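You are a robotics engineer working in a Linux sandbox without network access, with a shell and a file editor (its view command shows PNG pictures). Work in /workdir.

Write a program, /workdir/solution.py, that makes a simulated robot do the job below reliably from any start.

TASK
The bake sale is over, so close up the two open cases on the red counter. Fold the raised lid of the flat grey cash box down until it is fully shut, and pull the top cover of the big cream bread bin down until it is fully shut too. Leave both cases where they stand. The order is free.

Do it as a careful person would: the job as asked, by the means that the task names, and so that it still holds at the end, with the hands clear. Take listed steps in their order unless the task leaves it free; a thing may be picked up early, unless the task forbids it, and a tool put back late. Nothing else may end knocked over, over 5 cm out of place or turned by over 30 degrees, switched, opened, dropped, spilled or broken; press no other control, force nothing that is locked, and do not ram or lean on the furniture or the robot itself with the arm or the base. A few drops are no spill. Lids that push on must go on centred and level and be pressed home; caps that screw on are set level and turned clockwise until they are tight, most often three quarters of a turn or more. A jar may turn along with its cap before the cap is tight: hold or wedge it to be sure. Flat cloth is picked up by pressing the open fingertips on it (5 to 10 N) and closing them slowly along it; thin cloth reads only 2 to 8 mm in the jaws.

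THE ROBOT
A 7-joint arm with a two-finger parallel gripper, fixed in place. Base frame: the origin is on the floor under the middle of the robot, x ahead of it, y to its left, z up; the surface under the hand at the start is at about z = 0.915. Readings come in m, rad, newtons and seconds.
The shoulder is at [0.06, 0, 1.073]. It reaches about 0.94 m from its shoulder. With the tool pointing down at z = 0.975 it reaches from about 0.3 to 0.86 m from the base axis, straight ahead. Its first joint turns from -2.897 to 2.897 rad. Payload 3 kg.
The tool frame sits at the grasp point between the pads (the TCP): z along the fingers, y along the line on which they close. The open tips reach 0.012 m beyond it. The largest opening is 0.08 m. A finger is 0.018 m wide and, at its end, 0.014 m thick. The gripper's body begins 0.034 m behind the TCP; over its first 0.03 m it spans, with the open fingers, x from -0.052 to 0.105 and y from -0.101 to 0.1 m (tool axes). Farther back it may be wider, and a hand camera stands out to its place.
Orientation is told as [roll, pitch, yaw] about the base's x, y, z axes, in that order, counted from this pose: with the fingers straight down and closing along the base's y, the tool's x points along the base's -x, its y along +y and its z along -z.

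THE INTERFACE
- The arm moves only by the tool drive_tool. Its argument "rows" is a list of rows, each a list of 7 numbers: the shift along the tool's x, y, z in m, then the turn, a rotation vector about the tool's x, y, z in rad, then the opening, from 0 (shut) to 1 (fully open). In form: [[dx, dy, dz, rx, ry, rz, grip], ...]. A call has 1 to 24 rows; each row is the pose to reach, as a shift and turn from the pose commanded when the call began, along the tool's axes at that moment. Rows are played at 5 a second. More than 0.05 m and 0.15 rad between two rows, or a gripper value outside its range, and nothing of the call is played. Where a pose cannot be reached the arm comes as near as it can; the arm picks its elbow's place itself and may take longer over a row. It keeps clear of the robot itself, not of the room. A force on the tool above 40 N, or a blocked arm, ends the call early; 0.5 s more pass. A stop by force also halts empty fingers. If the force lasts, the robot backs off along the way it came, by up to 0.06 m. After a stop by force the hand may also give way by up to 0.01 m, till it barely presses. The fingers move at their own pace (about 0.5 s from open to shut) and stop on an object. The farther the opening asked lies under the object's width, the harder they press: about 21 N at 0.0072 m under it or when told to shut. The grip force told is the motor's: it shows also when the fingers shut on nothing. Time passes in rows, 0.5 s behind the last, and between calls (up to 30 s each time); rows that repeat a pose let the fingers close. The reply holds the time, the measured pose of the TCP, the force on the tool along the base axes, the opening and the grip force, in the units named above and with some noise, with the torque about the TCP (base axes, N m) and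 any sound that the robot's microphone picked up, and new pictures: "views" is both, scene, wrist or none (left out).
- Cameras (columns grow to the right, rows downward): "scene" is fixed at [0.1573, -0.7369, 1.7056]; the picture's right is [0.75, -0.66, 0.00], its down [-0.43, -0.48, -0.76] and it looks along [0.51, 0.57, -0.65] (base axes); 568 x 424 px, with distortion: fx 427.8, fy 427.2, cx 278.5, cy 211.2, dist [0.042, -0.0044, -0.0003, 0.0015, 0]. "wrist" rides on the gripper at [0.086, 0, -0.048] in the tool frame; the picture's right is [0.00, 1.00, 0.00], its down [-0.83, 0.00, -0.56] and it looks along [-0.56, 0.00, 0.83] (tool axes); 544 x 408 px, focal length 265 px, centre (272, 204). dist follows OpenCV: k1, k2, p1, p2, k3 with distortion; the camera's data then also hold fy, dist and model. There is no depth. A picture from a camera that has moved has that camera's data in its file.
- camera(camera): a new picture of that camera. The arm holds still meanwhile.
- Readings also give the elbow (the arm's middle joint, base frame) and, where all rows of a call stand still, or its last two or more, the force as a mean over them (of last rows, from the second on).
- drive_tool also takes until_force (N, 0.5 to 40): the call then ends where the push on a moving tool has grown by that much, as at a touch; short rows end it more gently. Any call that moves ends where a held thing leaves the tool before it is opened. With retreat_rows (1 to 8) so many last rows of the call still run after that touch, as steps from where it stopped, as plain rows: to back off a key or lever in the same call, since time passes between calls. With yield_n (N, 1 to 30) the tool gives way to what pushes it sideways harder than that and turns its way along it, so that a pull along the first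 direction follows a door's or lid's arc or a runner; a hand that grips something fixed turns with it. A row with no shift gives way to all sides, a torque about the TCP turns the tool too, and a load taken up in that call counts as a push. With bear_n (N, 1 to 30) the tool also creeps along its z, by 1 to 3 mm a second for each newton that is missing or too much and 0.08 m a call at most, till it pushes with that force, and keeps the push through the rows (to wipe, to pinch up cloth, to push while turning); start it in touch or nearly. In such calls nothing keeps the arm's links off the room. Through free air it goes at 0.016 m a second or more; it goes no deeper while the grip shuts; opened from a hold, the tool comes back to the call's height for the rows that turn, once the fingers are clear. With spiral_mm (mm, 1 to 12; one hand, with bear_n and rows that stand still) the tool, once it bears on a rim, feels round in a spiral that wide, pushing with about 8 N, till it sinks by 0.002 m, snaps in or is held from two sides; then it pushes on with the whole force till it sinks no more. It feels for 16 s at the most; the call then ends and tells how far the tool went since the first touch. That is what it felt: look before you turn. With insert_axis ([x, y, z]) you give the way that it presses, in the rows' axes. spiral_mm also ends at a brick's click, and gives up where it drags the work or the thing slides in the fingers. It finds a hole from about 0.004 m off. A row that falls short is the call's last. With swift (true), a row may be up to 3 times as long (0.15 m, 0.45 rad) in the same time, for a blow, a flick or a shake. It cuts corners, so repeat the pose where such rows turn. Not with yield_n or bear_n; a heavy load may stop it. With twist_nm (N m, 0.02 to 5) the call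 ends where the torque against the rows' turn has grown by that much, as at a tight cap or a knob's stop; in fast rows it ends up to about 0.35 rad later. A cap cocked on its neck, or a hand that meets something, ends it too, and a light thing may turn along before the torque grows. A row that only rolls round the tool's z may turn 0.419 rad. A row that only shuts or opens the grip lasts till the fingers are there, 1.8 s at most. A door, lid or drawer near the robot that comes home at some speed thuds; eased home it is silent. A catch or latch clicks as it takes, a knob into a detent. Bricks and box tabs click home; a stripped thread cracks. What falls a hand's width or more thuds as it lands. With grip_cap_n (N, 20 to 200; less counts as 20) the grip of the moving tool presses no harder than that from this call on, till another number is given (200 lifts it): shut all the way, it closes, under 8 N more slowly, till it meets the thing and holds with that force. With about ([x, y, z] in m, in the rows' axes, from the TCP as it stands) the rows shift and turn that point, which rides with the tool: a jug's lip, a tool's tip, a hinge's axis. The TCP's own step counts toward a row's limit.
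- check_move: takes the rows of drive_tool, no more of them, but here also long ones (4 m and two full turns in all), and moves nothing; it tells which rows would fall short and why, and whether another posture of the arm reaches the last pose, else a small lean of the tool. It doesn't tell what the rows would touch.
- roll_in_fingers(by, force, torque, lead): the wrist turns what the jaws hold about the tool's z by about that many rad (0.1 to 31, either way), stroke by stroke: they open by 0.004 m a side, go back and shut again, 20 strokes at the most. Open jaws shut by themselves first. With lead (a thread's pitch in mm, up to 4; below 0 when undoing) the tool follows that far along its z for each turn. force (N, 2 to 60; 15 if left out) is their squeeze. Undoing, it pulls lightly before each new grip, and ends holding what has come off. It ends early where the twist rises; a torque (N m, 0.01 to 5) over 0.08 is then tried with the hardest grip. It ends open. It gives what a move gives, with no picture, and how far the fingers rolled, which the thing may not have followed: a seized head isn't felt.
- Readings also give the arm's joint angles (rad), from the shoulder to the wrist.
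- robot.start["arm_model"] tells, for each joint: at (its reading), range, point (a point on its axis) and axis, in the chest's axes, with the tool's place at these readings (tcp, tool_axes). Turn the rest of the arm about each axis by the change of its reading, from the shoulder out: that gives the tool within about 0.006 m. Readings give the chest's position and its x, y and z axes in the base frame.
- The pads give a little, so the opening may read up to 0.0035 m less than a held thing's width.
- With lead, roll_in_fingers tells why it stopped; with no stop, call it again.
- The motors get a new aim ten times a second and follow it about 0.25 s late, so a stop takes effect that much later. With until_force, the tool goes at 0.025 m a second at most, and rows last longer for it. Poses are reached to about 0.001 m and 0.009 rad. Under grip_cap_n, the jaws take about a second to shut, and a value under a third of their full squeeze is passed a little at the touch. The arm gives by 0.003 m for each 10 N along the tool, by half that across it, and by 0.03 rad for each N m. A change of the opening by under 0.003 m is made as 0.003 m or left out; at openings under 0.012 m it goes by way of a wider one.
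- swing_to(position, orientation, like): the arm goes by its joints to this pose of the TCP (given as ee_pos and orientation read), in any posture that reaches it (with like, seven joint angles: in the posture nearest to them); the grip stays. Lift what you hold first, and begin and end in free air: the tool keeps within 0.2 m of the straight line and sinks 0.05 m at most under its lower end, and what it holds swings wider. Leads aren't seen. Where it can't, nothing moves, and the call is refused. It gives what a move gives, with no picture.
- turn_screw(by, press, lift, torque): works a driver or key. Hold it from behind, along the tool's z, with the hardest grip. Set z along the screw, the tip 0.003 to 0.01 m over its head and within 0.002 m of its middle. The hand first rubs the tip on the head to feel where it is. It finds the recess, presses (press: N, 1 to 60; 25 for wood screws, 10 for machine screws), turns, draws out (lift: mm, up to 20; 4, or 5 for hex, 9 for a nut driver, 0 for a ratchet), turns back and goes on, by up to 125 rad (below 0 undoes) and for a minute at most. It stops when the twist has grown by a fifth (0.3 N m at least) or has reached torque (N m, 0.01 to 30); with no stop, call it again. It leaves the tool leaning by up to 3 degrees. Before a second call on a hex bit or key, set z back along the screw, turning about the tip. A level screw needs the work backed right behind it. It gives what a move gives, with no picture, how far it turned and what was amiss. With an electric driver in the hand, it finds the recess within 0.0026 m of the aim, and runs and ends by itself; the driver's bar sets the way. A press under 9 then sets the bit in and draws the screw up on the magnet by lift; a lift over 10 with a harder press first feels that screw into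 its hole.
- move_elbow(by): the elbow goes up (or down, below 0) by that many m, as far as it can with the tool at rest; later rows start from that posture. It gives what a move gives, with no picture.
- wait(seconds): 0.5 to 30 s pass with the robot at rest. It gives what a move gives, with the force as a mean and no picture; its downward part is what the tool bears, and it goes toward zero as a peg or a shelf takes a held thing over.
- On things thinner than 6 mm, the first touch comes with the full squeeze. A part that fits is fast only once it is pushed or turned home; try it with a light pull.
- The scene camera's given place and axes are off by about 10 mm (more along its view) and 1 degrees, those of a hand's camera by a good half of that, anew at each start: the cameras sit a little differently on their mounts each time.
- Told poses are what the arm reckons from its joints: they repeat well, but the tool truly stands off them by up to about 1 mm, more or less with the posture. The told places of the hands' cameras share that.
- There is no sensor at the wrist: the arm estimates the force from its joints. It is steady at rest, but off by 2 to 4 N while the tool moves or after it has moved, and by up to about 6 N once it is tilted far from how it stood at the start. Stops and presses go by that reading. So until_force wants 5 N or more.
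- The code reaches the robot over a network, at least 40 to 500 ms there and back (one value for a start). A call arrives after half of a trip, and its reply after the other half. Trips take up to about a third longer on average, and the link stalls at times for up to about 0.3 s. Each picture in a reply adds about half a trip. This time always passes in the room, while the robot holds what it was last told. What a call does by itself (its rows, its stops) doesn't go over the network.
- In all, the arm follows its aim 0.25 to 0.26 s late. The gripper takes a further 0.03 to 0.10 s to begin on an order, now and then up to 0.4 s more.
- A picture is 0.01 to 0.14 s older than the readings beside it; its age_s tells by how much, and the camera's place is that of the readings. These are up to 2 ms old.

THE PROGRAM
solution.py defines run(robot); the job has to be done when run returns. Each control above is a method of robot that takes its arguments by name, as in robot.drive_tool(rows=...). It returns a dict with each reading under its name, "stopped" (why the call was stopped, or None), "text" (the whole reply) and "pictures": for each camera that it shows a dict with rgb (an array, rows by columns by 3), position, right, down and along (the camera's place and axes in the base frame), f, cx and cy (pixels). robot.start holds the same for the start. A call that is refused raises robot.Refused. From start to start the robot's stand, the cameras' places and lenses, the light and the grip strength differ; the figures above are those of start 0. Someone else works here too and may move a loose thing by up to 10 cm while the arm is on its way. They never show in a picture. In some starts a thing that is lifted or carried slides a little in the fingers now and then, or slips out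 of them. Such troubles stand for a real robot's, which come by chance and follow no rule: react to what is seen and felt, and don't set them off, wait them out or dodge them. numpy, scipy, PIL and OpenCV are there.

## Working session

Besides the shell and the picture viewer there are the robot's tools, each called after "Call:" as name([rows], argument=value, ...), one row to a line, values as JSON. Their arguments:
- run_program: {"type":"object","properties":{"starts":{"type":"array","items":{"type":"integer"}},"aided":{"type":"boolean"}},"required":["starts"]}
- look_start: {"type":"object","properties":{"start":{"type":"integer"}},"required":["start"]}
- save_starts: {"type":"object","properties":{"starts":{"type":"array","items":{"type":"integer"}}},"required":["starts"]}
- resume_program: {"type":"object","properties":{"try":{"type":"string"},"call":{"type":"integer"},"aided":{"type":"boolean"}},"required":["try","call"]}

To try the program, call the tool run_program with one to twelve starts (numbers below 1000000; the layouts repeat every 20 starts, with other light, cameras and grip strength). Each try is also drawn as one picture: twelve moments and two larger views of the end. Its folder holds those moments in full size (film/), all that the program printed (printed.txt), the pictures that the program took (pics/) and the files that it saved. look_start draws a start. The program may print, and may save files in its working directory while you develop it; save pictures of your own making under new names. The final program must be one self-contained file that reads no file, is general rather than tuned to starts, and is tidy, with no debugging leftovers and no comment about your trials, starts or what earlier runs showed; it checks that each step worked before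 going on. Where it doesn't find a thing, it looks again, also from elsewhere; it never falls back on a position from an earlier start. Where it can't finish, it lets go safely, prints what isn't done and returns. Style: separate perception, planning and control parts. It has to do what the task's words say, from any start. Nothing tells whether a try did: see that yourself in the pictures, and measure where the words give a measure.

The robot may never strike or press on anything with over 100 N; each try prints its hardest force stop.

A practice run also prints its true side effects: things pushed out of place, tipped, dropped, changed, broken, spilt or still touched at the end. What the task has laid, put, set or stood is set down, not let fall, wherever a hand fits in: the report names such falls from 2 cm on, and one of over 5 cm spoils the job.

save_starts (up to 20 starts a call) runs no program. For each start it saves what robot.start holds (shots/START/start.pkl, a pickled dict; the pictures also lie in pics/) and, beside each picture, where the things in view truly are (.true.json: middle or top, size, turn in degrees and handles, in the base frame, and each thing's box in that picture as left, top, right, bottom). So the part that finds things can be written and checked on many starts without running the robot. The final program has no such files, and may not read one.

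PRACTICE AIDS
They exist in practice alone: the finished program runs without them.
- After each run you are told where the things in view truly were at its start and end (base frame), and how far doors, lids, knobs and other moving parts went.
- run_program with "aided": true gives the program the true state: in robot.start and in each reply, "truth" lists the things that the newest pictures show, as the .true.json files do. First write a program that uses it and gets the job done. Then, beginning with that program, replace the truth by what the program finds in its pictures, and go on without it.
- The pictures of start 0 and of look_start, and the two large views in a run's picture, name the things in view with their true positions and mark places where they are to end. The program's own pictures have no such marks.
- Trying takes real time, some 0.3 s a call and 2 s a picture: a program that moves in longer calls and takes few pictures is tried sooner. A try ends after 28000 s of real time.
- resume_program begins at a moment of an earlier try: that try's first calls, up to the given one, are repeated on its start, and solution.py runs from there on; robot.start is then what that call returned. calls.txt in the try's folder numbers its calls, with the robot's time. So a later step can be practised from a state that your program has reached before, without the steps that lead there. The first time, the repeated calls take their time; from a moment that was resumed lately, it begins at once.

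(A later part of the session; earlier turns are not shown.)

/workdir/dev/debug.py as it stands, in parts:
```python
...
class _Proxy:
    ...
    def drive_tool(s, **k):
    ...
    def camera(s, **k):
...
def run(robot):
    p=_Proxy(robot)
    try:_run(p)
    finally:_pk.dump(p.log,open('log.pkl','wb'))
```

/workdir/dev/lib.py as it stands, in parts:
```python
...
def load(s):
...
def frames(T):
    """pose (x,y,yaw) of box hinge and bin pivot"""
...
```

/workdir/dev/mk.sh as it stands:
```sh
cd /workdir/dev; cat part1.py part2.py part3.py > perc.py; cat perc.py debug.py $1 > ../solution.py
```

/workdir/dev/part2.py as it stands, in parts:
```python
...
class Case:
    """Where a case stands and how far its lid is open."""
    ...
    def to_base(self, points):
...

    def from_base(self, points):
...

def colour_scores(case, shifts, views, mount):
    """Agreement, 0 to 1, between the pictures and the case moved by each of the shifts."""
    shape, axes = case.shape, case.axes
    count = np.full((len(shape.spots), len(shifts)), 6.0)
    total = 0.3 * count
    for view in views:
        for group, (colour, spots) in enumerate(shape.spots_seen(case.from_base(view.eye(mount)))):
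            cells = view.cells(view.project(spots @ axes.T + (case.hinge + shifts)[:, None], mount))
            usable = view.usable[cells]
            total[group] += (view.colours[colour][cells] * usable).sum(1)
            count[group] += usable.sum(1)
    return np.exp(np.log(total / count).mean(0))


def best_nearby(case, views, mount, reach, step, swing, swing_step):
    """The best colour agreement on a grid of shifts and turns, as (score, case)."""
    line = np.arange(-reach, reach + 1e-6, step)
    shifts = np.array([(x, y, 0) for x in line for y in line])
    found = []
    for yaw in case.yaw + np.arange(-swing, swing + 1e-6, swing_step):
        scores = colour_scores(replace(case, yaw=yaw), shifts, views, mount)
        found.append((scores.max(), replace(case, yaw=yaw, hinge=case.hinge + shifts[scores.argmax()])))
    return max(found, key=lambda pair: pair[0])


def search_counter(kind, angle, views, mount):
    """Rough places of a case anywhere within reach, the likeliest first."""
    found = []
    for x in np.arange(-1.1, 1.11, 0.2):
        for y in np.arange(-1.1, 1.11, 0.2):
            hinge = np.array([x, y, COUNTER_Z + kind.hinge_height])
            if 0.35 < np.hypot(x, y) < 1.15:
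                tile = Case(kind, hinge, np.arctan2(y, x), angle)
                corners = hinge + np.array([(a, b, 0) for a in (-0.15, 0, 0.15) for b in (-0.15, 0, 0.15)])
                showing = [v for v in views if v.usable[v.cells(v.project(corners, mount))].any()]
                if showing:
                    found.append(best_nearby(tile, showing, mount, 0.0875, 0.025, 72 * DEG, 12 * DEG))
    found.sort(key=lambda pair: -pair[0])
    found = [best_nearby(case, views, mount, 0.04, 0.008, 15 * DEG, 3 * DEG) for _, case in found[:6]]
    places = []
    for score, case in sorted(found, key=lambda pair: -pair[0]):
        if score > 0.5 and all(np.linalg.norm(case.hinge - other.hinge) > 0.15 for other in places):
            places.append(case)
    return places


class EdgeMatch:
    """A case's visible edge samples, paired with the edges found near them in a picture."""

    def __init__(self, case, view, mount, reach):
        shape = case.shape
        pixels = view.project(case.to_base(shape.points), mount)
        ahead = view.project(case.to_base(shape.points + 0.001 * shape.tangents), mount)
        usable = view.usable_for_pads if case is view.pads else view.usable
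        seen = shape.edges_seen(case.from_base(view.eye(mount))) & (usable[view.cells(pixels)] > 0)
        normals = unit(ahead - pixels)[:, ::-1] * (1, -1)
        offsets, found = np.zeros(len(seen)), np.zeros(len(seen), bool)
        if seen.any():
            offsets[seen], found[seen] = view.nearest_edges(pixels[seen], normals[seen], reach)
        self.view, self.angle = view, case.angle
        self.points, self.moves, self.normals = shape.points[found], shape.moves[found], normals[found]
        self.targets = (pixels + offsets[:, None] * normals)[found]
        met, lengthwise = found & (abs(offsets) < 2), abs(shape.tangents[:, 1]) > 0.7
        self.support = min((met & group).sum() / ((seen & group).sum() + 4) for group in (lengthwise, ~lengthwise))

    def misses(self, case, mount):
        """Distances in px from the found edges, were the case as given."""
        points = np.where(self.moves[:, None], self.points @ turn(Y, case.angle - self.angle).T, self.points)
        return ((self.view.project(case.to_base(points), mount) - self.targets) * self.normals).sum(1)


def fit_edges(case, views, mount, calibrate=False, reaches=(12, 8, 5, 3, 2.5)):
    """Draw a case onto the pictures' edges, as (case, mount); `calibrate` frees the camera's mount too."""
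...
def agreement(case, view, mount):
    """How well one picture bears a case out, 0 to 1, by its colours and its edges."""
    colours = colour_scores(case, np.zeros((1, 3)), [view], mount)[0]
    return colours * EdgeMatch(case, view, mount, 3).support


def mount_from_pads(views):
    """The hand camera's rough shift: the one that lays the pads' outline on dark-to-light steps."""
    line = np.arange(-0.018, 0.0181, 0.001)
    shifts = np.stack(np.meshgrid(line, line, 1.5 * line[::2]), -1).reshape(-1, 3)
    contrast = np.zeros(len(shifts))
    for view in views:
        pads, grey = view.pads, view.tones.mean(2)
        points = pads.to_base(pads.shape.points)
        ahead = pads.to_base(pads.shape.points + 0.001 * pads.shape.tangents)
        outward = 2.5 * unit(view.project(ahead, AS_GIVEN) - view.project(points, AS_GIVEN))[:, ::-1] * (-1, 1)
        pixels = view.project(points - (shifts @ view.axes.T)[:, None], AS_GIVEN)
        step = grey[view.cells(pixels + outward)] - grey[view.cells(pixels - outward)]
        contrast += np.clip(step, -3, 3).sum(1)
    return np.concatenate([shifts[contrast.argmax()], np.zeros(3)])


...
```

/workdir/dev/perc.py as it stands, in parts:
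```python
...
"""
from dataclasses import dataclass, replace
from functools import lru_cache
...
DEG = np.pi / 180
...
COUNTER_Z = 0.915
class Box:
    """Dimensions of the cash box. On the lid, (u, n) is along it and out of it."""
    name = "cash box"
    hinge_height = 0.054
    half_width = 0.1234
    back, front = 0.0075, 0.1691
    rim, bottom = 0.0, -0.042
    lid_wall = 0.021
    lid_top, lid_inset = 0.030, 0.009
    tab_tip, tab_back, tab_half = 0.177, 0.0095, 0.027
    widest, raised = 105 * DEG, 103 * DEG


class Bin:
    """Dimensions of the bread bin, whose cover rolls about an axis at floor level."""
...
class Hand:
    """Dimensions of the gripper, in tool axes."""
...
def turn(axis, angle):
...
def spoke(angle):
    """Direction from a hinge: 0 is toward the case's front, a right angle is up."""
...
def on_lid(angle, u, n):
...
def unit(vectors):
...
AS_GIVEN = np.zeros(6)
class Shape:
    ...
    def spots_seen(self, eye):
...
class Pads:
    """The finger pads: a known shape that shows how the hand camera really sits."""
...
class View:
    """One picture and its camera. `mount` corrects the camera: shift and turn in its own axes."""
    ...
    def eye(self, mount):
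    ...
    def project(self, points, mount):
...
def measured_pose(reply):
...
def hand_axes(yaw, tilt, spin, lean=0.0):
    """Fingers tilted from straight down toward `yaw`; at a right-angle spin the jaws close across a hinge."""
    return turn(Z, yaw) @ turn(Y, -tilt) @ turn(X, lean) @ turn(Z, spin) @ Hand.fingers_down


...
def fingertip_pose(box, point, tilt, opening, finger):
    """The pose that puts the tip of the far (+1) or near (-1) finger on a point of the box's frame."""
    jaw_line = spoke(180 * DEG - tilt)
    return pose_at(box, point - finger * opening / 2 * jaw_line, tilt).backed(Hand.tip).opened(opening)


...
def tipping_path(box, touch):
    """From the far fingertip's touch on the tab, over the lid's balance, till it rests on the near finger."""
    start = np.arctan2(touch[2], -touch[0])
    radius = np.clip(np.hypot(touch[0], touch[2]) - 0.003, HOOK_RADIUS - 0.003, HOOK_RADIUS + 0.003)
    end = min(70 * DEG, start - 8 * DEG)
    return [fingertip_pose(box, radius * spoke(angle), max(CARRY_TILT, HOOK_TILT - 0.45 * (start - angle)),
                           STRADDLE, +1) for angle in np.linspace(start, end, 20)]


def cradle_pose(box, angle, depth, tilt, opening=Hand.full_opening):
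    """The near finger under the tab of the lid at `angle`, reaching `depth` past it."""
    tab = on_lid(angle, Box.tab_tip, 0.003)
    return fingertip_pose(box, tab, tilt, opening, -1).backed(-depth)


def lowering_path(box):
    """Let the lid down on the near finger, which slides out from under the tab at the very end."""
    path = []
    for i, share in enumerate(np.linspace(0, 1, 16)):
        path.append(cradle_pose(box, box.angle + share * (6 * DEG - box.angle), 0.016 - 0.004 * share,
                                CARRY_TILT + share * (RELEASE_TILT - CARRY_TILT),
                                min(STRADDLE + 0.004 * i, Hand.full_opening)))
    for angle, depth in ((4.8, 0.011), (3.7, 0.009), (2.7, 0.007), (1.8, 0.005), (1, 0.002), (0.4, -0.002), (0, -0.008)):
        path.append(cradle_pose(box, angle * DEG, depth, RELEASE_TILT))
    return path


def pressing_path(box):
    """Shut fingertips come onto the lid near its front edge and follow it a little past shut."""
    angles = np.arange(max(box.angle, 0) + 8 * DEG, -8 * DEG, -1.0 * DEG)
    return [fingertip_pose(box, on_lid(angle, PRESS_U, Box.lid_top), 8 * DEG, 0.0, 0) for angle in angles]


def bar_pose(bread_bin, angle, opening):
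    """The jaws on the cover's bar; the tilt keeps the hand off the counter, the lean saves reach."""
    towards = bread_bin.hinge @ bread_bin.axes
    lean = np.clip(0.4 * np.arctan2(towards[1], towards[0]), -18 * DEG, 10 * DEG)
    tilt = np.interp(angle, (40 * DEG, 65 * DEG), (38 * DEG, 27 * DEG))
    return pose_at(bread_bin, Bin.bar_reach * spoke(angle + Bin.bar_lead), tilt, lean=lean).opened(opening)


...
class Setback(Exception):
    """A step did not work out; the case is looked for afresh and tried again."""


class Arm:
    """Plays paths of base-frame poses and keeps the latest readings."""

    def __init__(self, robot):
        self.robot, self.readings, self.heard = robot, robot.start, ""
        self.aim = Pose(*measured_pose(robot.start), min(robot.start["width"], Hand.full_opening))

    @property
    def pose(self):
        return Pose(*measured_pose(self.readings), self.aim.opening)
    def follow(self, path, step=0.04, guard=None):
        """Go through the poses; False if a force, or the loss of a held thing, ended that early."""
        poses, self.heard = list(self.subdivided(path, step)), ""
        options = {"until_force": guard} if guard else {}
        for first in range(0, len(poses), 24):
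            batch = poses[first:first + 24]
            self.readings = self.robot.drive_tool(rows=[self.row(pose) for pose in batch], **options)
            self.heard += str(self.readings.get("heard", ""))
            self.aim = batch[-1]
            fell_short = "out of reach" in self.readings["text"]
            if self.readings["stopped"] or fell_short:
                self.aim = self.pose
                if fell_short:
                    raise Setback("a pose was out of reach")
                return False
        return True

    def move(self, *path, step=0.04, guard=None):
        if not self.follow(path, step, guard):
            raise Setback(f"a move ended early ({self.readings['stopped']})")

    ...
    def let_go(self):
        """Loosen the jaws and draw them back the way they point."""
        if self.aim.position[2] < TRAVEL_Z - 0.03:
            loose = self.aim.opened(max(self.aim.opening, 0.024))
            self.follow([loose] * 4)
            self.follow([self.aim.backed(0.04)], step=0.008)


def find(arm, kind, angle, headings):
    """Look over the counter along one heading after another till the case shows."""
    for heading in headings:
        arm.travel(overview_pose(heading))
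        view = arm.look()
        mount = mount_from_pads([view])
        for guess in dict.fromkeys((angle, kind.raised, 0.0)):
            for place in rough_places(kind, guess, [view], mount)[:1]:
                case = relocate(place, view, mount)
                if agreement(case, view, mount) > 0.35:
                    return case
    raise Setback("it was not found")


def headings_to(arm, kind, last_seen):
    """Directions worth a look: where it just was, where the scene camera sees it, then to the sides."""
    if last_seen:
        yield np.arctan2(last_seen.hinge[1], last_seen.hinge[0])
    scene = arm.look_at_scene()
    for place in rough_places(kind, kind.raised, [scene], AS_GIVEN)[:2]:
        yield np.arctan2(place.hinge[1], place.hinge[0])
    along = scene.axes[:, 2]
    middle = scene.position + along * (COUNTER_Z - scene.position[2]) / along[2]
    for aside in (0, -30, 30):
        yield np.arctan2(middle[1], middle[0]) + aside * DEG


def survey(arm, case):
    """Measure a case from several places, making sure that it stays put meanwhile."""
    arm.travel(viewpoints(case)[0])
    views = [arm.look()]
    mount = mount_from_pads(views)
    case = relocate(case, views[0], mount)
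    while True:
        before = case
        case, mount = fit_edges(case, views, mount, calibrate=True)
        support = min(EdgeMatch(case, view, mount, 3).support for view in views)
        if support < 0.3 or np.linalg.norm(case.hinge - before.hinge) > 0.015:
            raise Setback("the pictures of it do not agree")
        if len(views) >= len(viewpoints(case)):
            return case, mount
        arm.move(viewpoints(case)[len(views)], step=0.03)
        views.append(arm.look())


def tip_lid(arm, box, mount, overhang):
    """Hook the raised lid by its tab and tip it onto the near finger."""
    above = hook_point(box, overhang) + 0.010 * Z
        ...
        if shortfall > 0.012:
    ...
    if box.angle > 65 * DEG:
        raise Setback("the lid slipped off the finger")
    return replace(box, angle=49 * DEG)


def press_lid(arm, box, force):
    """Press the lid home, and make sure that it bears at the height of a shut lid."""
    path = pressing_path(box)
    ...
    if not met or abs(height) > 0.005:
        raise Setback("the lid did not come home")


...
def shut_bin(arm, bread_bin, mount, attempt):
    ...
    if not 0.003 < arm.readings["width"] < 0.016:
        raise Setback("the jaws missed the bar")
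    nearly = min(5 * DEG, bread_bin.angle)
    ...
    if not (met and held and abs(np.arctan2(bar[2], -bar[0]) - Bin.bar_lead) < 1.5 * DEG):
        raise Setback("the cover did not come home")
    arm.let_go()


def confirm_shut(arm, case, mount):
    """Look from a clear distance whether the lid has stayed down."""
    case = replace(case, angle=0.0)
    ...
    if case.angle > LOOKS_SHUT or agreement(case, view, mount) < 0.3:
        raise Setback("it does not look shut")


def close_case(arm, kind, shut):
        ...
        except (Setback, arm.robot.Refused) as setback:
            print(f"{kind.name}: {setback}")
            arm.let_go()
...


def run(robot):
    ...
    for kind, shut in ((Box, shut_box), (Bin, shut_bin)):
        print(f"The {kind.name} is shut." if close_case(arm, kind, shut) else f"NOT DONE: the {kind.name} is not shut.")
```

```bash
cd /workdir/dev && export OMP_NUM_THREADS=1 OPENBLAS_NUM_THREADS=1 && cp part3.py part3_old.py && python3 - <<'E'
s=open('part1.py').read()
s=s.replace("lid_wall = 0.021","lid_wall = 0.024").replace("lid_top, lid_inset = 0.030, 0.009","lid_top, lid_inset = 0.030, 0.008")
s=s.replace("from dataclasses import","from contextlib import suppress\nfrom dataclasses import")
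open('part1.py','w').write(s)
s=open('part2.py').read()
s=s.replace('''        met, lengthwise = found & (abs(offsets) < 2), abs(shape.tangents[:, 1]) > 0.7
        self.support = min((met & group).sum() / ((seen & group).sum() + 4) for group in (lengthwise, ~lengthwise))
''','''        met, lengthwise = found & (abs(offsets) < 2), abs(shape.tangents[:, 1]) > 0.7
        along, across, self.lid_support = ((met & group).sum() / ((seen & group).sum() + 4)
                                           for group in (lengthwise, ~lengthwise, shape.moves))
        self.support = min(along, across)
''')
s=s.replace('''    """A case's visible edge samples, paired with the edges found near them in a picture."""
''','''    """A case's visible edge samples, paired with the edges found near them in a picture.

    `support` and `lid_support` are the shares of those samples that lie right on an edge.
    """
''')
s=s.rstrip()+'''


def lid_still_raised(box, view, mount):
    """Whether a close picture shows the lid standing as it stood before."""
    fitted, _ = fit_edges(box, [view], mount)
    return abs(fitted.angle - box.angle) < 8 * DEG and EdgeMatch(fitted, view, mount, 3).lid_support > 0.6
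'''
open('part2.py','w').write(s)
E
cat > part3.py <<'E'


# -------------------------------------------------------------------- planning
#
# The cash box's lid leans on the wall and swings freely, so the open jaws straddle
# its tab: the far finger tips it over its balance and the near finger lets it down.
# The bread bin's cover is led down by its bar.

TRAVEL_Z = COUNTER_Z + 0.30
STRADDLE = 0.06
HOOK_TILT, CARRY_TILT, RELEASE_TILT = 52 * DEG, 42 * DEG, 37 * DEG
HOOK_RADIUS = 0.1725
TIPPED_ANGLE, CRADLED_ANGLE = 70 * DEG, 49 * DEG
PRESS_RADIUS = 0.145


@dataclass(frozen=True, eq=False)
class Pose:
    """The tool's place and axes in the base frame, and the opening of its jaws."""
    position: np.ndarray
    axes: np.ndarray
    opening: float = Hand.full_opening

    def shifted(self, shift):
        return replace(self, position=self.position + shift)

    def backed(self, distance):
        return self.shifted(-distance * self.axes[:, 2])

    def opened(self, opening):
        return replace(self, opening=opening)


def heading_of(point):
    return np.arctan2(point[1], point[0])


def angle_of(point):
    """The angle about the hinge at which a point of a case's frame lies."""
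    return np.arctan2(point[2], -point[0])


def hand_axes(yaw, tilt, spin, lean=0.0):
    """Fingers tilted from straight down toward `yaw`; at a right-angle spin the jaws close across a hinge."""
    return turn(Z, yaw) @ turn(Y, -tilt) @ turn(X, lean) @ turn(Z, spin) @ Hand.fingers_down


def pose_at(case, point, tilt, spin=90 * DEG, lean=0.0):
    return Pose(case.to_base(point), hand_axes(case.yaw, tilt, spin, lean))


def overview_pose(heading):
    return Pose(turn(Z, heading) @ (0.42, 0, TRAVEL_Z), hand_axes(heading, 22 * DEG, 0.0))


def fingertip_pose(box, point, tilt, opening, finger):
    """The pose that puts the tip of the far (+1) or near (-1) finger on a point of the box's frame."""
    jaw_line = spoke(180 * DEG - tilt)
    return pose_at(box, point - finger * opening / 2 * jaw_line, tilt).backed(Hand.tip).opened(opening)


def tab_corner(box):
    return on_lid(box.angle, Box.tab_tip, Box.tab_back)


def hook_pose(box, point):
    return fingertip_pose(box, point, HOOK_TILT, STRADDLE, +1)


def hook_tip(box, pose):
    """The inverse of `hook_pose`."""
    return (pose.position - hook_pose(box, np.zeros(3)).position) @ box.axes


def tipping_path(box, touch):
    """From the far fingertip's touch on the tab, over the lid's balance, till it rests on the near finger."""
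    start = angle_of(touch)
    radius = np.clip(np.hypot(touch[0], touch[2]) - 0.003, HOOK_RADIUS - 0.003, HOOK_RADIUS + 0.002)
    return [fingertip_pose(box, radius * spoke(angle), max(CARRY_TILT, HOOK_TILT - 0.45 * (start - angle)),
                           STRADDLE, +1) for angle in np.linspace(start, min(TIPPED_ANGLE, start), 20)]


def cradle_pose(box, angle, depth, tilt, opening=Hand.full_opening):
    """The near finger under the tab of the lid at `angle`, reaching `depth` past it."""
    tab = on_lid(angle, Box.tab_tip, 0.003)
    return fingertip_pose(box, tab, tilt, opening, -1).backed(-depth)


def lowering_path(box):
    """Let the lid down on the near finger, which slides out from under the tab at the very end."""
    carrying = np.linspace((CRADLED_ANGLE, 0.016, CARRY_TILT), (6 * DEG, 0.012, RELEASE_TILT), 16)
    openings = np.minimum(STRADDLE + 0.004 * np.arange(16), Hand.full_opening)
    leaving = ((4.8, 0.011), (3.7, 0.009), (2.7, 0.007), (1.8, 0.005), (1, 0.002), (0.4, -0.002), (0, -0.008))
    return ([cradle_pose(box, *stage, opening) for stage, opening in zip(carrying, openings)]
            + [cradle_pose(box, degrees * DEG, depth, RELEASE_TILT) for degrees, depth in leaving])


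def pressing_path(box):
    """Shut fingertips come onto the lid near its front edge and follow it a little past shut."""
    angles = np.arange(max(box.angle, 0) + 8 * DEG, -8 * DEG, -DEG)
    return [fingertip_pose(box, on_lid(angle, PRESS_RADIUS, Box.lid_top), 8 * DEG, 0.0, 0) for angle in angles]


def bar_pose(bread_bin, angle, opening):
    """The jaws on the cover's bar; the tilt keeps the hand off the counter, the lean saves reach."""
    lean = np.clip(0.4 * heading_of(bread_bin.hinge @ bread_bin.axes), -18 * DEG, 10 * DEG)
    tilt = np.interp(angle, (40 * DEG, 65 * DEG), (38 * DEG, 27 * DEG))
    return pose_at(bread_bin, Bin.bar_reach * spoke(angle + Bin.bar_lead), tilt, lean=lean).opened(opening)


def cover_path(bread_bin, start, end, step):
    return [bar_pose(bread_bin, angle, 0.0) for angle in np.linspace(start, end, int(abs(start - end) / step) + 2)]


def viewpoints(case):
    """Where to look at a case from: its front first, then places that lead up to the first touch."""
    if case.kind is Bin:
        grasp = bar_pose(case, case.angle, Hand.full_opening)
        return [pose_at(case, (-0.25, 0.02, 0.28), 15 * DEG, 0.0), grasp.backed(0.11), grasp.backed(0.05)]
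    poses = [pose_at(case, (-0.22, 0, 0.23), 20 * DEG, 0.0), pose_at(case, (-0.08, -0.06, 0.24), 35 * DEG, 120 * DEG)]
    if case.angle > CRADLED_ANGLE:
        poses.append(hook_pose(case, tab_corner(case) + (-0.10, 0, 0.04)).opened(Hand.full_opening))
        poses.append(hook_pose(case, tab_corner(case) + (-0.02, 0, 0.018)))
    return poses


# --------------------------------------------------------------------- control

ATTEMPTS = 5
TOUCH_FORCE, LIGHT_FORCE, FIRM_FORCE = 6, 12, 28
LOOKS_SHUT = 3 * DEG


class Setback(Exception):
    """A step did not work out; the case is looked for afresh and tried again."""


class Arm:
    """Plays paths of base-frame poses and keeps the latest readings."""

    def __init__(self, robot):
        self.robot, self.readings, self.heard = robot, robot.start, ""
        self.aim = Pose(*measured_pose(robot.start), min(robot.start["width"], Hand.full_opening))

    @property
    def pose(self):
        return Pose(*measured_pose(self.readings), self.aim.opening)

    def follow(self, *path, step=0.04, guard=None):
        """Go through the poses; False if a force, or the loss of a held thing, ended that early."""
        poses, self.heard = list(self.subdivided(path, step)), ""
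        options = {"until_force": guard} if guard else {}
        for first in range(0, len(poses), 24):
            batch = poses[first:first + 24]
            try:
                self.readings = self.robot.drive_tool(rows=[self.row(pose) for pose in batch], **options)
            except self.robot.Refused as refusal:
                raise Setback(f"a move was refused ({refusal})") from refusal
            self.heard += str(self.readings.get("heard", ""))
            self.aim = batch[-1]
            fell_short = "out of reach" in self.readings["text"]
            if self.readings["stopped"] or fell_short:
                self.aim = self.pose
                if fell_short:
                    raise Setback("a pose was out of reach")
                return False
        return True

    def move(self, *path, step=0.04, guard=None):
        if not self.follow(*path, step=step, guard=guard):
            raise Setback(f"a move ended early ({self.readings['stopped']})")

    def subdivided(self, path, step):
        for a, b in zip([self.aim, *path], path):
            rotation = Rotation.from_matrix(a.axes.T @ b.axes).as_rotvec()
            shift = b.position - a.position
            count = int(max(np.linalg.norm(shift) / step, np.linalg.norm(rotation) / 0.13)) + 1
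            for share in np.arange(1, count + 1) / count:
                yield Pose(a.position + share * shift, a.axes @ turn(rotation, share), b.opening)

    def row(self, pose):
        shift = (pose.position - self.aim.position) @ self.aim.axes
        rotation = Rotation.from_matrix(self.aim.axes.T @ pose.axes).as_rotvec()
        return [float(value) for value in (*shift, *rotation, pose.opening / Hand.full_opening)]

    def look(self):
        self.aim = self.pose
        return View(self.robot.camera(camera="wrist")["pictures"]["wrist"], Pads(self.readings))

    def look_at_scene(self):
        return View(self.robot.camera(camera="scene")["pictures"]["scene"])

    def travel(self, *goals):
        """Go to a height above the things on the counter and below the wall cupboards, then on."""
        self.move(self.aim.shifted((TRAVEL_Z - self.aim.position[2]) * Z), *goals)

    def let_go(self):
        """Loosen the jaws and draw them back the way they point."""
        if self.aim.position[2] < TRAVEL_Z - 0.03:
            loose = self.aim.opened(max(self.aim.opening, 0.024))
            self.follow(*[loose] * 4)
            self.follow(self.aim.backed(0.04), step=0.008)


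def search_headings(arm, kind, last_seen):
    """Directions worth a look: where it just was, where the scene camera sees it, then to the sides."""
    if last_seen:
        yield heading_of(last_seen.hinge)
    scene = arm.look_at_scene()
    for place in rough_places(kind, kind.raised, scene, AS_GIVEN)[:2]:
        yield heading_of(place.hinge)
    along = scene.axes[:, 2]
    middle = scene.position + along * (COUNTER_Z - scene.position[2]) / along[2]
    for aside in (0, -30, 30):
        yield heading_of(middle) + aside * DEG


def find(arm, kind, last_seen):
    """Look over the counter along one heading after another till the case shows."""
    for heading in search_headings(arm, kind, last_seen):
        arm.travel(overview_pose(heading))
        view = arm.look()
        mount = mount_from_pads(view)
        for angle in (kind.raised, 0.0):
            for place in rough_places(kind, angle, view, mount)[:1]:
                case = relocate(place, view, mount)
                if agreement(case, view, mount) > 0.35:
                    return case
    raise Setback("it was not found")


def survey(arm, case):
    """Measure a case and the hand camera's mount from several places; the case has to stay put meanwhile."""
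    arm.travel(viewpoints(case)[0])
    views = [arm.look()]
    mount = mount_from_pads(views[0])
    case = relocate(case, views[0], mount)
    while True:
        before = case
        case, mount = fit_edges(case, views, mount, calibrate=True)
        support = min(EdgeMatch(case, view, mount, 3).support for view in views)
        if support < 0.3 or np.linalg.norm(case.hinge - before.hinge) > 0.015:
            raise Setback("the pictures of it do not agree")
        if len(views) >= len(viewpoints(case)):
            return case, mount
        arm.move(viewpoints(case)[len(views)], step=0.03)
        views.append(arm.look())


def seat_hook(arm, box, overhang):
    """Feel the far fingertip down behind the tab, shying from the wall if it brushes that; gives the touch."""
    for shy in (0, 0.0012, 0.0024, 0.0036):
        goal = tab_corner(box) + (overhang - shy) * X
        if not arm.follow(hook_pose(box, goal + 0.010 * Z), step=0.003, guard=TOUCH_FORCE):
            continue
        if arm.follow(hook_pose(box, goal - 0.012 * Z), step=0.002, guard=TOUCH_FORCE):
            raise Setback("the finger missed the lid")
        touch = hook_tip(box, arm.pose)
        if touch[2] < goal[2] + 0.001:
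            return touch
    raise Setback("the finger did not get behind the lid's tab")


def press_lid(arm, box, force):
    """Press the lid home, and make sure that it bears at the height of a shut lid."""
    path = pressing_path(box)
    arm.move(path[0].shifted(0.04 * Z), path[0], step=0.025)
    arm.follow(*path, guard=force)
    height = box.from_base(arm.pose.position)[2] - Hand.tip - Box.lid_top
    arm.move(arm.pose.shifted(0.05 * Z), step=0.02)
    if abs(height) > 0.004:
        raise Setback("the lid did not come home")


def shut_box(arm, box, mount, attempt):
    """Tip the lid forward, let it down and press it home; later attempts reach farther behind the tab."""
    latched = False
    if box.angle > CRADLED_ANGLE:
        touch = seat_hook(arm, box, overhang=0.004 + 0.0012 * min(attempt, 2))
        arm.move(*tipping_path(box, touch), step=0.007, guard=FIRM_FORCE)
        if lid_still_raised(box, arm.look(), mount):
            raise Setback("the lid slipped off the finger")
        arm.move(*lowering_path(box), step=0.01, guard=LIGHT_FORCE)
        latched = "click" in arm.heard
        arm.move(arm.aim.shifted(0.05 * Z), step=0.02)
        box = replace(box, angle=0.0)
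    press_lid(arm, box, LIGHT_FORCE if latched else FIRM_FORCE)


def shut_bin(arm, bread_bin, attempt):
    """Take the cover by its bar and ease it down till it bears; later attempts press harder."""
    grasp = bar_pose(bread_bin, bread_bin.angle, 0.036)
    arm.move(*[grasp.backed(0.035)] * 2)
    arm.move(grasp, guard=LIGHT_FORCE)
    arm.move(grasp.opened(0.0))
    if not holds_bar(arm):
        raise Setback("the jaws missed the bar")
    nearly = min(5 * DEG, bread_bin.angle)
    arm.move(*cover_path(bread_bin, bread_bin.angle, nearly, 2.8 * DEG), guard=FIRM_FORCE)
    arm.follow(*cover_path(bread_bin, nearly, -4.5 * DEG, 0.45 * DEG), guard=FIRM_FORCE if attempt else LIGHT_FORCE)
    angle = angle_of(bread_bin.from_base(arm.pose.position)) - Bin.bar_lead
    if not holds_bar(arm) or abs(angle) > 1.5 * DEG:
        raise Setback("the cover did not come home")
    arm.let_go()


def holds_bar(arm):
    return abs(arm.readings["width"] - 2 * Bin.bar_radius) < 0.005


def confirm_shut(arm, case, mount):
    """Look from a clear distance whether the lid has stayed down."""
    case = replace(case, angle=0.0)
    arm.travel(viewpoints(case)[0])
    view = arm.look()
    case = relocate(case, view, mount)
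    if case.angle > LOOKS_SHUT or agreement(case, view, mount) < 0.3:
        raise Setback("it does not look shut")


def close_case(arm, kind):
    """Find, measure, shut and check one case; after a setback the hand withdraws and starts over."""
    case = None
    for attempt in range(ATTEMPTS):
        try:
            case, mount = survey(arm, find(arm, kind, case))
            if kind is Box:
                shut_box(arm, case, mount, attempt)
            else:
                shut_bin(arm, case, attempt)
            confirm_shut(arm, case, mount)
            return True
        except Setback as setback:
            print(f"{kind.name}: {setback}")
            with suppress(Setback):
                arm.let_go()
                arm.travel()
    return False


def run(robot):
    arm = Arm(robot)
    for kind in (Box, Bin):
        if close_case(arm, kind):
            print(f"The {kind.name} is shut.")
        else:
            print(f"NOT DONE: the {kind.name} is not known to be shut.")
E
python3 - <<'E'
s=open('part2.py').read()
s=s.replace('''def colour_scores(case, shifts, views, mount):
    """Agreement, 0 to 1, between the pictures and the case moved by each of the shifts."""
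    shape, axes = case.shape, case.axes
    count = np.full((len(shape.spots), len(shifts)), 6.0)
    total = 0.3 * count
    for view in views:
        for group, (colour, spots) in enumerate(shape.spots_seen(case.from_base(view.eye(mount)))):
            cells = view.cells(view.project(spots @ axes.T + (case.hinge + shifts)[:, None], mount))
            usable = view.usable[cells]
            total[group] += (view.colours[colour][cells] * usable).sum(1)
            count[group] += usable.sum(1)
    return np.exp(np.log(total / count).mean(0))
''','''def colour_scores(case, shifts, view, mount):
    """Agreement, 0 to 1, between the picture's colours and the case moved by each of the shifts."""
    unseen_score, unseen_weight = 0.3, 6
    groups = []
    for colour, spots in case.shape.spots_seen(case.from_base(view.eye(mount))):
        cells = view.cells(view.project(case.to_base(spots) + shifts[:, None], mount))
        usable = view.usable[cells]
        total = (view.colours[colour][cells] * usable).sum(1)
        groups.append((total + unseen_score * unseen_weight) / (usable.sum(1) + unseen_weight))
    return np.exp(np.log(groups).mean(0))
''')
s=s.replace("def best_nearby(case, views, mount,","def best_nearby(case, view, mount,").replace("colour_scores(replace(case, yaw=yaw), shifts, views, mount)","colour_scores(replace(case, yaw=yaw), shifts, view, mount)")
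s=s.replace("def search_counter(kind, angle, views, mount)","def search_counter(kind, angle, view, mount)")
s=s.replace('''            if 0.35 < np.hypot(x, y) < 1.15:
                tile = Case(kind, hinge, np.arctan2(y, x), angle)
                corners = hinge + np.array([(a, b, 0) for a in (-0.15, 0, 0.15) for b in (-0.15, 0, 0.15)])
                showing = [v for v in views if v.usable[v.cells(v.project(corners, mount))].any()]
                if showing:
                    found.append(best_nearby(tile, showing, mount, 0.0875, 0.025, 72 * DEG, 12 * DEG))
''','''            around = hinge + np.array([(a, b, 0) for a in (-0.15, 0, 0.15) for b in (-0.15, 0, 0.15)])
            if 0.35 < np.hypot(x, y) < 1.15 and view.usable[view.cells(view.project(around, mount))].any():
                tile = Case(kind, hinge, np.arctan2(y, x), angle)
                found.append(best_nearby(tile, view, mount, 0.0875, 0.025, 72 * DEG, 12 * DEG))
''')
s=s.replace("best_nearby(case, views, mount, 0.04","best_nearby(case, view, mount, 0.04")
s=s.replace("colour_scores(case, np.zeros((1, 3)), [view], mount)","colour_scores(case, np.zeros((1, 3)), view, mount)")
a=s.index('def mount_from_pads');b=s.index('def lid_still_raised')
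s=s[:a]+'''def mount_from_pads(view):
    """The hand camera's rough shift: the one that lays the pads' outline on dark-to-light steps."""
    line = np.arange(-0.018, 0.0181, 0.001)
    shifts = np.stack(np.meshgrid(line, line, 1.5 * line[::2]), -1).reshape(-1, 3)
    pads, grey = view.pads, view.tones.mean(2)
    points = pads.to_base(pads.shape.points)
    ahead = pads.to_base(pads.shape.points + 0.001 * pads.shape.tangents)
    outward = 2.5 * unit(view.project(ahead, AS_GIVEN) - view.project(points, AS_GIVEN))[:, ::-1] * (-1, 1)
    pixels = view.project(points - (shifts @ view.axes.T)[:, None], AS_GIVEN)
    step = grey[view.cells(pixels + outward)] - grey[view.cells(pixels - outward)]
    return np.concatenate([shifts[np.clip(step, -3, 3).sum(1).argmax()], np.zeros(3)])


def with_seen_angle(case, view, mount):
    """The case with the lid angle that the picture bears out best."""
    angles = [case.angle, *np.arange(0, case.kind.widest + 1e-6, 3 * DEG)]
    return max((replace(case, angle=angle) for angle in angles), key=lambda option: agreement(option, view, mount))


def relocate(case, view, mount):
    """Find a case again in a new picture; it may have been moved, and its lid may have swung."""
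    guesses = [case]
    for angle in (0.0, case.kind.raised):
        _, rough = best_nearby(replace(case, angle=angle), view, mount, 0.135, 0.015, 30 * DEG, 6 * DEG)
        guesses.append(best_nearby(rough, view, mount, 0.016, 0.004, 6 * DEG, 2 * DEG)[1])
    fits = [fit_edges(guess, [view], mount)[0] for guess in guesses]
    best = max(fits, key=lambda fit: agreement(fit, view, mount))
    return fit_edges(with_seen_angle(best, view, mount), [view], mount, reaches=(6, 4, 3))[0]


def rough_places(kind, angle, view, mount):
    """Candidates from a wide search, ranked by how well the picture bears them out."""
    places = [fit_edges(place, [view], mount)[0] for place in search_counter(kind, angle, view, mount)[:3]]
    return sorted(places, key=lambda place: -agreement(place, view, mount))


'''+s[b:]
open('part2.py','w').write(s)
E
sh mk.sh; python3 -c "import perc"; python3 -m pyflakes perc.py 2>&1 | head; awk 'length>120' perc.py; wc -l perc.py
cat > t_scene.py <<'E'
import perc as P, pickle,time
from perc import *
from lib import load,frames
for s in range(20):
    d,T=load(s);F=frames(T);v=View(d['pictures']['scene']);o=[]
    for k,f in zip((Box,Bin),F):
        t=time.process_time();pl=rough_places(k,k.raised,v,AS_GIVEN)
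        o.append(([(int(1000*np.linalg.norm(p.hinge[:2]-f[:2])),round(float(agreement(p,v,AS_GIVEN)),2)) for p in pl],round(time.process_time()-t,1)))
    print(s,o)
E
python3 t_scene.py
```

```text
python3.13: No module named pyflakes
845 perc.py
0 [([(7, 0.69), (463, 0.19)], 0.7), ([(9, 0.44), (271, 0.08), (537, 0.08)], 0.7)]
1 [([(18, 0.62), (599, 0.23)], 0.7), ([(15, 0.57), (939, 0.18), (538, 0.14)], 0.8)]
2 [([(24, 0.55)], 0.7), ([(15, 0.58), (1207, 0.21)], 0.7)]
3 [([(31, 0.51)], 0.7), ([(25, 0.65), (1251, 0.22), (1704, 0.1)], 0.7)]
4 [([(9, 0.29), (668, 0.23)], 0.8), ([(5, 0.68), (367, 0.14), (458, 0.08)], 0.9)]
5 [([(104, 0.3), (49, 0.3), (596, 0.17)], 0.9), ([(10, 0.52), (1526, 0.18), (617, 0.07)], 0.9)]
6 [([(51, 0.61), (679, 0.21), (303, 0.18)], 0.8), ([(41, 0.64)], 0.7)]
7 [([(12, 0.74), (180, 0.18)], 0.6), ([(16, 0.76), (360, 0.19)], 0.6)]
8 [([(24, 0.53), (517, 0.29), (741, 0.23)], 0.8), ([(12, 0.57), (654, 0.25), (175, 0.11)], 0.8)]
9 [([(2, 0.71), (978, 0.26)], 0.7), ([(10, 0.63), (1465, 0.22), (543, 0.16)], 0.7)]
10 [([(14, 0.51), (241, 0.14), (210, 0.09)], 0.6), ([(17, 0.57), (241, 0.12), (241, 0.08)], 0.6)]
11 [([(7, 0.38), (701, 0.14)], 0.9), ([(2, 0.66), (627, 0.15), (463, 0.12)], 0.9)]
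12 [([(21, 0.49), (229, 0.1)], 0.7), ([(16, 0.65), (585, 0.15)], 0.7)]
13 [([(17, 0.68), (470, 0.24), (656, 0.18)], 0.7), ([(13, 0.56), (1203, 0.16), (333, 0.08)], 0.7)]
14 [([(5, 0.64), (472, 0.32), (325, 0.32)], 0.7), ([(8, 0.58), (408, 0.16), (182, 0.11)], 0.7)]
15 [([(21, 0.66), (497, 0.35)], 0.7), ([(14, 0.68), (804, 0.07)], 0.7)]
16 [([(43, 0.6), (189, 0.12)], 0.7), ([(52, 0.52), (274, 0.11)], 0.7)]
17 [([(30, 0.33), (88, 0.27), (707, 0.17)], 0.8), ([(24, 0.64), (212, 0.04)], 0.8)]
18 [([(28, 0.61)], 0.6), ([(8, 0.44), (1060, 0.31), (172, 0.09)], 0.7)]
19 [([(16, 0.54), (1025, 0.31), (491, 0.3)], 0.8), ([(10, 0.67), (168, 0.11), (266, 0.09)], 0.8)]
```

```bash
cd /workdir/dev && python3 - <<'E'
s=open('part3.py').read()
s=s.replace('''    case = None
    for attempt in range(ATTEMPTS):''','''    first_look = View(arm.robot.start["pictures"]["scene"])
    case = next(iter(rough_places(kind, kind.raised, first_look, AS_GIVEN)), None)
    for attempt in range(ATTEMPTS):''')
open('part3.py','w').write(s)
s=open('debug.py').read()
s=s.replace("def run(robot):","""_lsr=lid_still_raised
def lid_still_raised(box,view,mount):
    f,_=fit_edges(box,[view],mount);print('  raised?',round(f.angle/DEG,1),round(EdgeMatch(f,view,mount,3).lid_support,2),file=_P[0].t);return _lsr(box,view,mount)
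_rel=relocate
def relocate(case,view,mount):
    c=_rel(case,view,mount);print('  reloc',_sys._getframe(1).f_code.co_name,c.hinge.round(3),round(c.angle/DEG,1),'agree',round(agreement(c,view,mount),2),file=_P[0].t);return c
_P=[]
def run(robot):""").replace("    p=_Proxy(robot)\n","    p=_Proxy(robot);_P[:]=[p]\n")
open('debug.py','w').write(s)
E
sh mk.sh; cd ..; python3 -c "import solution"
```

```text
(no output)
```

Call:
run_program(starts=[11,29,1,2,3,4,5,6], aided=true)

```text
start 11: the program ran to its end; ended at 83 s after 38 calls; force stops 0; side effects: none; picture: runs/008_start11/film.png
truly, at the start (base frame, m): donation cash box lid middle [0.62, 0.55, 1.051], turned to 102.9 degrees (shut 0.0, open 105.0); bread bin lid middle [0.851, 0.201, 1.07], turned to 65.0 degrees (shut 0.0, open 78.0); burger sauce bottle flip lid middle [0.375, 0.629, 1.115], turned to -0.0 degrees (shut 0.0, open 150.0); bread roll middle [0.236, 0.372, 0.949]; bread roll middle [0.301, 0.307, 0.949]; dinner plate middle [0.269, 0.339, 0.928], turned -135.0 degrees; lid middle [0.304, 0.728, 1.125], turned -45.0 degrees; burger sauce bottle middle [0.375, 0.629, 1.013], turned -45.0 degrees; water bottle middle [0.304, 0.728, 1.021], turned -45.0 degrees; donation cash box middle [0.53, 0.46, 0.941], turned -45.0 degrees
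truly, at the end (base frame, m): donation cash box lid middle [0.53, 0.459, 0.991], turned to -0.0 degrees (shut 0.0, open 105.0); bread bin lid middle [0.738, 0.088, 1.031], turned to -0.0 degrees (shut 0.0, open 78.0); bread bin middle [0.785, 0.135, 1.007], turned -45.0 degrees
truly, parts that move: donation cash box lid turns from 0 (shut) to 105 (open) degrees: 102.9 at the start, -0 to 102.9 on the way, -0 at the end; bread bin lid turns from 0 (shut) to 78 (open) degrees: 65 at the start, -0 to 65 on the way, -0 at the end; burger sauce bottle flip lid turns from 0 (shut) to 150 (open) degrees: -0 at the start, -0 to -0 on the way, -0 at the end; hall fork drawer slides from 0 (shut) to 360 (open) mm: 0 at the start, 0 to 0 on the way, 0 at the end
The cash box is shut.
The bread bin is shut.

start 29: the program ran to its end; ended at 156 s after 70 calls; force stops 0; side effects: none; picture: runs/008_start29/film.png
truly, at the start (base frame, m): donation cash box lid middle [0.827, -0.1, 1.051], turned to 102.9 degrees (shut 0.0, open 105.0); bread bin lid middle [0.744, -0.51, 1.07], turned to 65.0 degrees (shut 0.0, open 78.0); bread roll middle [0.43, -0.046, 0.949]; dinner plate middle [0.43, 0.0, 0.928], turned 180.0 degrees; bread roll middle [0.43, 0.046, 0.949]
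truly, at the end (base frame, m): donation cash box lid middle [0.697, -0.1, 0.991], turned to -0.0 degrees (shut 0.0, open 105.0); bread bin lid middle [0.584, -0.51, 1.031], turned to -0.0 degrees (shut 0.0, open 78.0); bread bin middle [0.651, -0.51, 1.007], turned -90.0 degrees
truly, parts that move: donation cash box lid turns from 0 (shut) to 105 (open) degrees: 102.9 at the start, -0 to 102.9 on the way, -0 at the end; bread bin lid turns from 0 (shut) to 78 (open) degrees: 65 at the start, -0 to 65 on the way, -0 at the end; burger sauce bottle flip lid turns from 0 (shut) to 150 (open) degrees: -0 at the start, -0 to -0 on the way, -0 at the end; place card drawer slides from 0 (shut) to 360 (open) mm: 0 at the start, 0 to 0 on the way, 0 at the end; ticket drawer slides from 0 (shut) to 360 (open) mm: 0 at the start, 0 to 0 on the way, 0 at the end; hall fork drawer slides from 0 (shut) to 360 (open) mm: 0 at the start, 0 to 0 on the way, 0 at the end
cash box: the pictures of it do not agree
cash box: the pictures of it do not agree
The cash box is shut.
bread bin: the pictures of it do not agree
The bread bin is shut.

start 1: the program ran to its end; ended at 82 s after 38 calls; force stops 0; side effects: none; picture: runs/008_start1/film.png
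truly, at the start (base frame, m): donation cash box lid middle [0.0, 0.827, 1.051], turned to 102.9 degrees (shut 0.0, open 105.0); bread bin lid middle [0.41, 0.744, 1.07], turned to 65.0 degrees (shut 0.0, open 78.0); bread roll middle [-0.054, 0.43, 0.949]; burger sauce bottle flip lid middle [-0.23, 0.71, 1.115], turned to -0.0 degrees (shut 0.0, open 150.0); bread roll middle [-0.146, 0.43, 0.949]; dinner plate middle [-0.1, 0.43, 0.928], turned -90.0 degrees; burger sauce bottle middle [-0.23, 0.71, 1.013], turned 0.0 degrees; donation cash box middle [0.0, 0.7, 0.941], turned 0.0 degrees
truly, at the end (base frame, m): donation cash box lid middle [0.0, 0.698, 0.991], turned to -0.0 degrees (shut 0.0, open 105.0); bread bin lid middle [0.41, 0.584, 1.031], turned to -0.0 degrees (shut 0.0, open 78.0); bread bin middle [0.41, 0.651, 1.007], turned 0.0 degrees
truly, parts that move: donation cash box lid turns from 0 (shut) to 105 (open) degrees: 102.9 at the start, -0 to 102.9 on the way, -0 at the end; bread bin lid turns from 0 (shut) to 78 (open) degrees: 65 at the start, -0 to 65 on the way, -0 at the end; burger sauce bottle flip lid turns from 0 (shut) to 150 (open) degrees: -0 at the start, -0 to -0 on the way, -0 at the end; place card drawer slides from 0 (shut) to 360 (open) mm: 0 at the start, 0 to 0 on the way, 0 at the end; ticket drawer slides from 0 (shut) to 360 (open) mm: 0 at the start, 0 to 0 on the way, 0 at the end
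The cash box is shut.
The bread bin is shut.

start 2: the program ran to its end; ended at 82 s after 38 calls; force stops 0; side effects: none; picture: runs/008_start2/film.png
truly, at the start (base frame, m): donation cash box lid middle [0.62, 0.55, 1.051], turned to 102.9 degrees (shut 0.0, open 105.0); bread bin lid middle [0.851, 0.201, 1.07], turned to 65.0 degrees (shut 0.0, open 78.0)
truly, at the end (base frame, m): donation cash box lid middle [0.527, 0.457, 0.991], turned to -0.0 degrees (shut 0.0, open 105.0); bread bin lid middle [0.738, 0.088, 1.031], turned to -0.0 degrees (shut 0.0, open 78.0); bread bin middle [0.785, 0.135, 1.007], turned -45.0 degrees
truly, parts that move: donation cash box lid turns from 0 (shut) to 105 (open) degrees: 102.9 at the start, -0 to 102.9 on the way, -0 at the end; bread bin lid turns from 0 (shut) to 78 (open) degrees: 65 at the start, -0 to 65 on the way, -0 at the end; place card drawer slides from 0 (shut) to 360 (open) mm: 0 at the start, 0 to 0 on the way, 0 at the end; burger sauce bottle flip lid turns from 0 (shut) to 150 (open) degrees: -0 at the start, -0 to -0 on the way, -0 at the end; ticket drawer slides from 0 (shut) to 360 (open) mm: 0 at the start, 0 to 0 on the way, 0 at the end; hall fork drawer slides from 0 (shut) to 360 (open) mm: 0 at the start, 0 to 0 on the way, 0 at the end
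The cash box is shut.
The bread bin is shut.

start 3: the program ran to its end; ended at 97 s after 38 calls; force stops 0; side effects: none; picture: runs/008_start3/film.png
truly, at the start (base frame, m): donation cash box lid middle [0.827, -0.1, 1.051], turned to 102.9 degrees (shut 0.0, open 105.0); bread bin lid middle [0.744, -0.51, 1.07], turned to 65.0 degrees (shut 0.0, open 78.0)
truly, at the end (base frame, m): donation cash box lid middle [0.7, -0.1, 0.991], turned to -0.0 degrees (shut 0.0, open 105.0); bread bin lid middle [0.584, -0.51, 1.031], turned to -0.0 degrees (shut 0.0, open 78.0); bread bin middle [0.651, -0.51, 1.007], turned -90.0 degrees
truly, parts that move: donation cash box lid turns from 0 (shut) to 105 (open) degrees: 102.9 at the start, -0 to 102.9 on the way, -0 at the end; bread bin lid turns from 0 (shut) to 78 (open) degrees: 65 at the start, -0 to 65 on the way, -0 at the end; burger sauce bottle flip lid turns from 0 (shut) to 150 (open) degrees: -0 at the start, -0 to -0 on the way, -0 at the end; place card drawer slides from 0 (shut) to 360 (open) mm: 0 at the start, 0 to 0 on the way, 0 at the end; hall fork drawer slides from 0 (shut) to 360 (open) mm: 0 at the start, 0 to 0 on the way, 0 at the end
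The cash box is shut.
The bread bin is shut.

start 4: the program ran to its end; ended at 82 s after 38 calls; force stops 0; side effects: none; picture: runs/008_start4/film.png
truly, at the start (base frame, m): donation cash box lid middle [0.827, 0.0, 1.051], turned to 102.9 degrees (shut 0.0, open 105.0); bread bin lid middle [0.744, -0.41, 1.07], turned to 65.0 degrees (shut 0.0, open 78.0); bread bin middle [0.651, -0.41, 1.007], turned -90.0 degrees
truly, at the end (base frame, m): donation cash box lid middle [0.699, 0.0, 0.991], turned to -0.0 degrees (shut 0.0, open 105.0); bread bin lid middle [0.584, -0.41, 1.031], turned to -0.0 degrees (shut 0.0, open 78.0); bread bin middle [0.651, -0.41, 1.007], turned -90.0 degrees
truly, parts that move: donation cash box lid turns from 0 (shut) to 105 (open) degrees: 102.9 at the start, -0 to 102.9 on the way, -0 at the end; bread bin lid turns from 0 (shut) to 78 (open) degrees: 65 at the start, -0 to 65 on the way, -0 at the end; burger sauce bottle flip lid turns from 0 (shut) to 150 (open) degrees: -0 at the start, -0 to -0 on the way, -0 at the end
The cash box is shut.
The bread bin is shut.

start 5: the program ran to its end; ended at 92 s after 38 calls; force stops 0; side effects: none; picture: runs/008_start5/film.png
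truly, at the start (base frame, m): donation cash box lid middle [0.62, 0.55, 1.051], turned to 102.9 degrees (shut 0.0, open 105.0); bread bin lid middle [0.851, 0.201, 1.07], turned to 65.0 degrees (shut 0.0, open 78.0)
truly, at the end (base frame, m): donation cash box lid middle [0.527, 0.456, 0.991], turned to -0.0 degrees (shut 0.0, open 105.0); bread bin lid middle [0.738, 0.088, 1.031], turned to -0.0 degrees (shut 0.0, open 78.0); bread bin middle [0.785, 0.135, 1.007], turned -45.0 degrees
truly, parts that move: donation cash box lid turns from 0 (shut) to 105 (open) degrees: 102.9 at the start, -0 to 102.9 on the way, -0 at the end; bread bin lid turns from 0 (shut) to 78 (open) degrees: 65 at the start, -0 to 65 on the way, -0 at the end; burger sauce bottle flip lid turns from 0 (shut) to 150 (open) degrees: -0 at the start, -0 to -0 on the way, -0 at the end
The cash box is shut.
The bread bin is shut.

start 6: the program ran to its end; ended at 82 s after 38 calls; force stops 0; side effects: none; picture: runs/008_start6/film.png
truly, at the start (base frame, m): donation cash box lid middle [0.827, -0.1, 1.051], turned to 102.9 degrees (shut 0.0, open 105.0); bread bin lid middle [0.744, -0.51, 1.07], turned to 65.0 degrees (shut 0.0, open 78.0); bread roll middle [0.43, -0.047, 0.949]
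truly, at the end (base frame, m): donation cash box lid middle [0.694, -0.1, 0.991], turned to -0.0 degrees (shut 0.0, open 105.0); bread bin lid middle [0.584, -0.51, 1.031], turned to -0.0 degrees (shut 0.0, open 78.0); bread bin middle [0.65, -0.51, 1.007], turned -90.0 degrees; hall fork drawer middle [0.495, -0.51, 0.759], slid to 0.0 (shut 0.0, open 0.36)
truly, parts that move: donation cash box lid turns from 0 (shut) to 105 (open) degrees: 102.9 at the start, -0 to 102.9 on the way, -0 at the end; bread bin lid turns from 0 (shut) to 78 (open) degrees: 65 at the start, -0 to 65 on the way, -0 at the end; burger sauce bottle flip lid turns from 0 (shut) to 150 (open) degrees: -0 at the start, -0 to -0 on the way, -0 at the end; place card drawer slides from 0 (shut) to 360 (open) mm: 0 at the start, 0 to 0 on the way, 0 at the end; ticket drawer slides from 0 (shut) to 360 (open) mm: 0 at the start, 0 to 0 on the way, 0 at the end; hall fork drawer slides from 0 (shut) to 360 (open) mm: 0 at the start, 0 to 0 on the way, 0 at the end
The cash box is shut.
The bread bin is shut.
```

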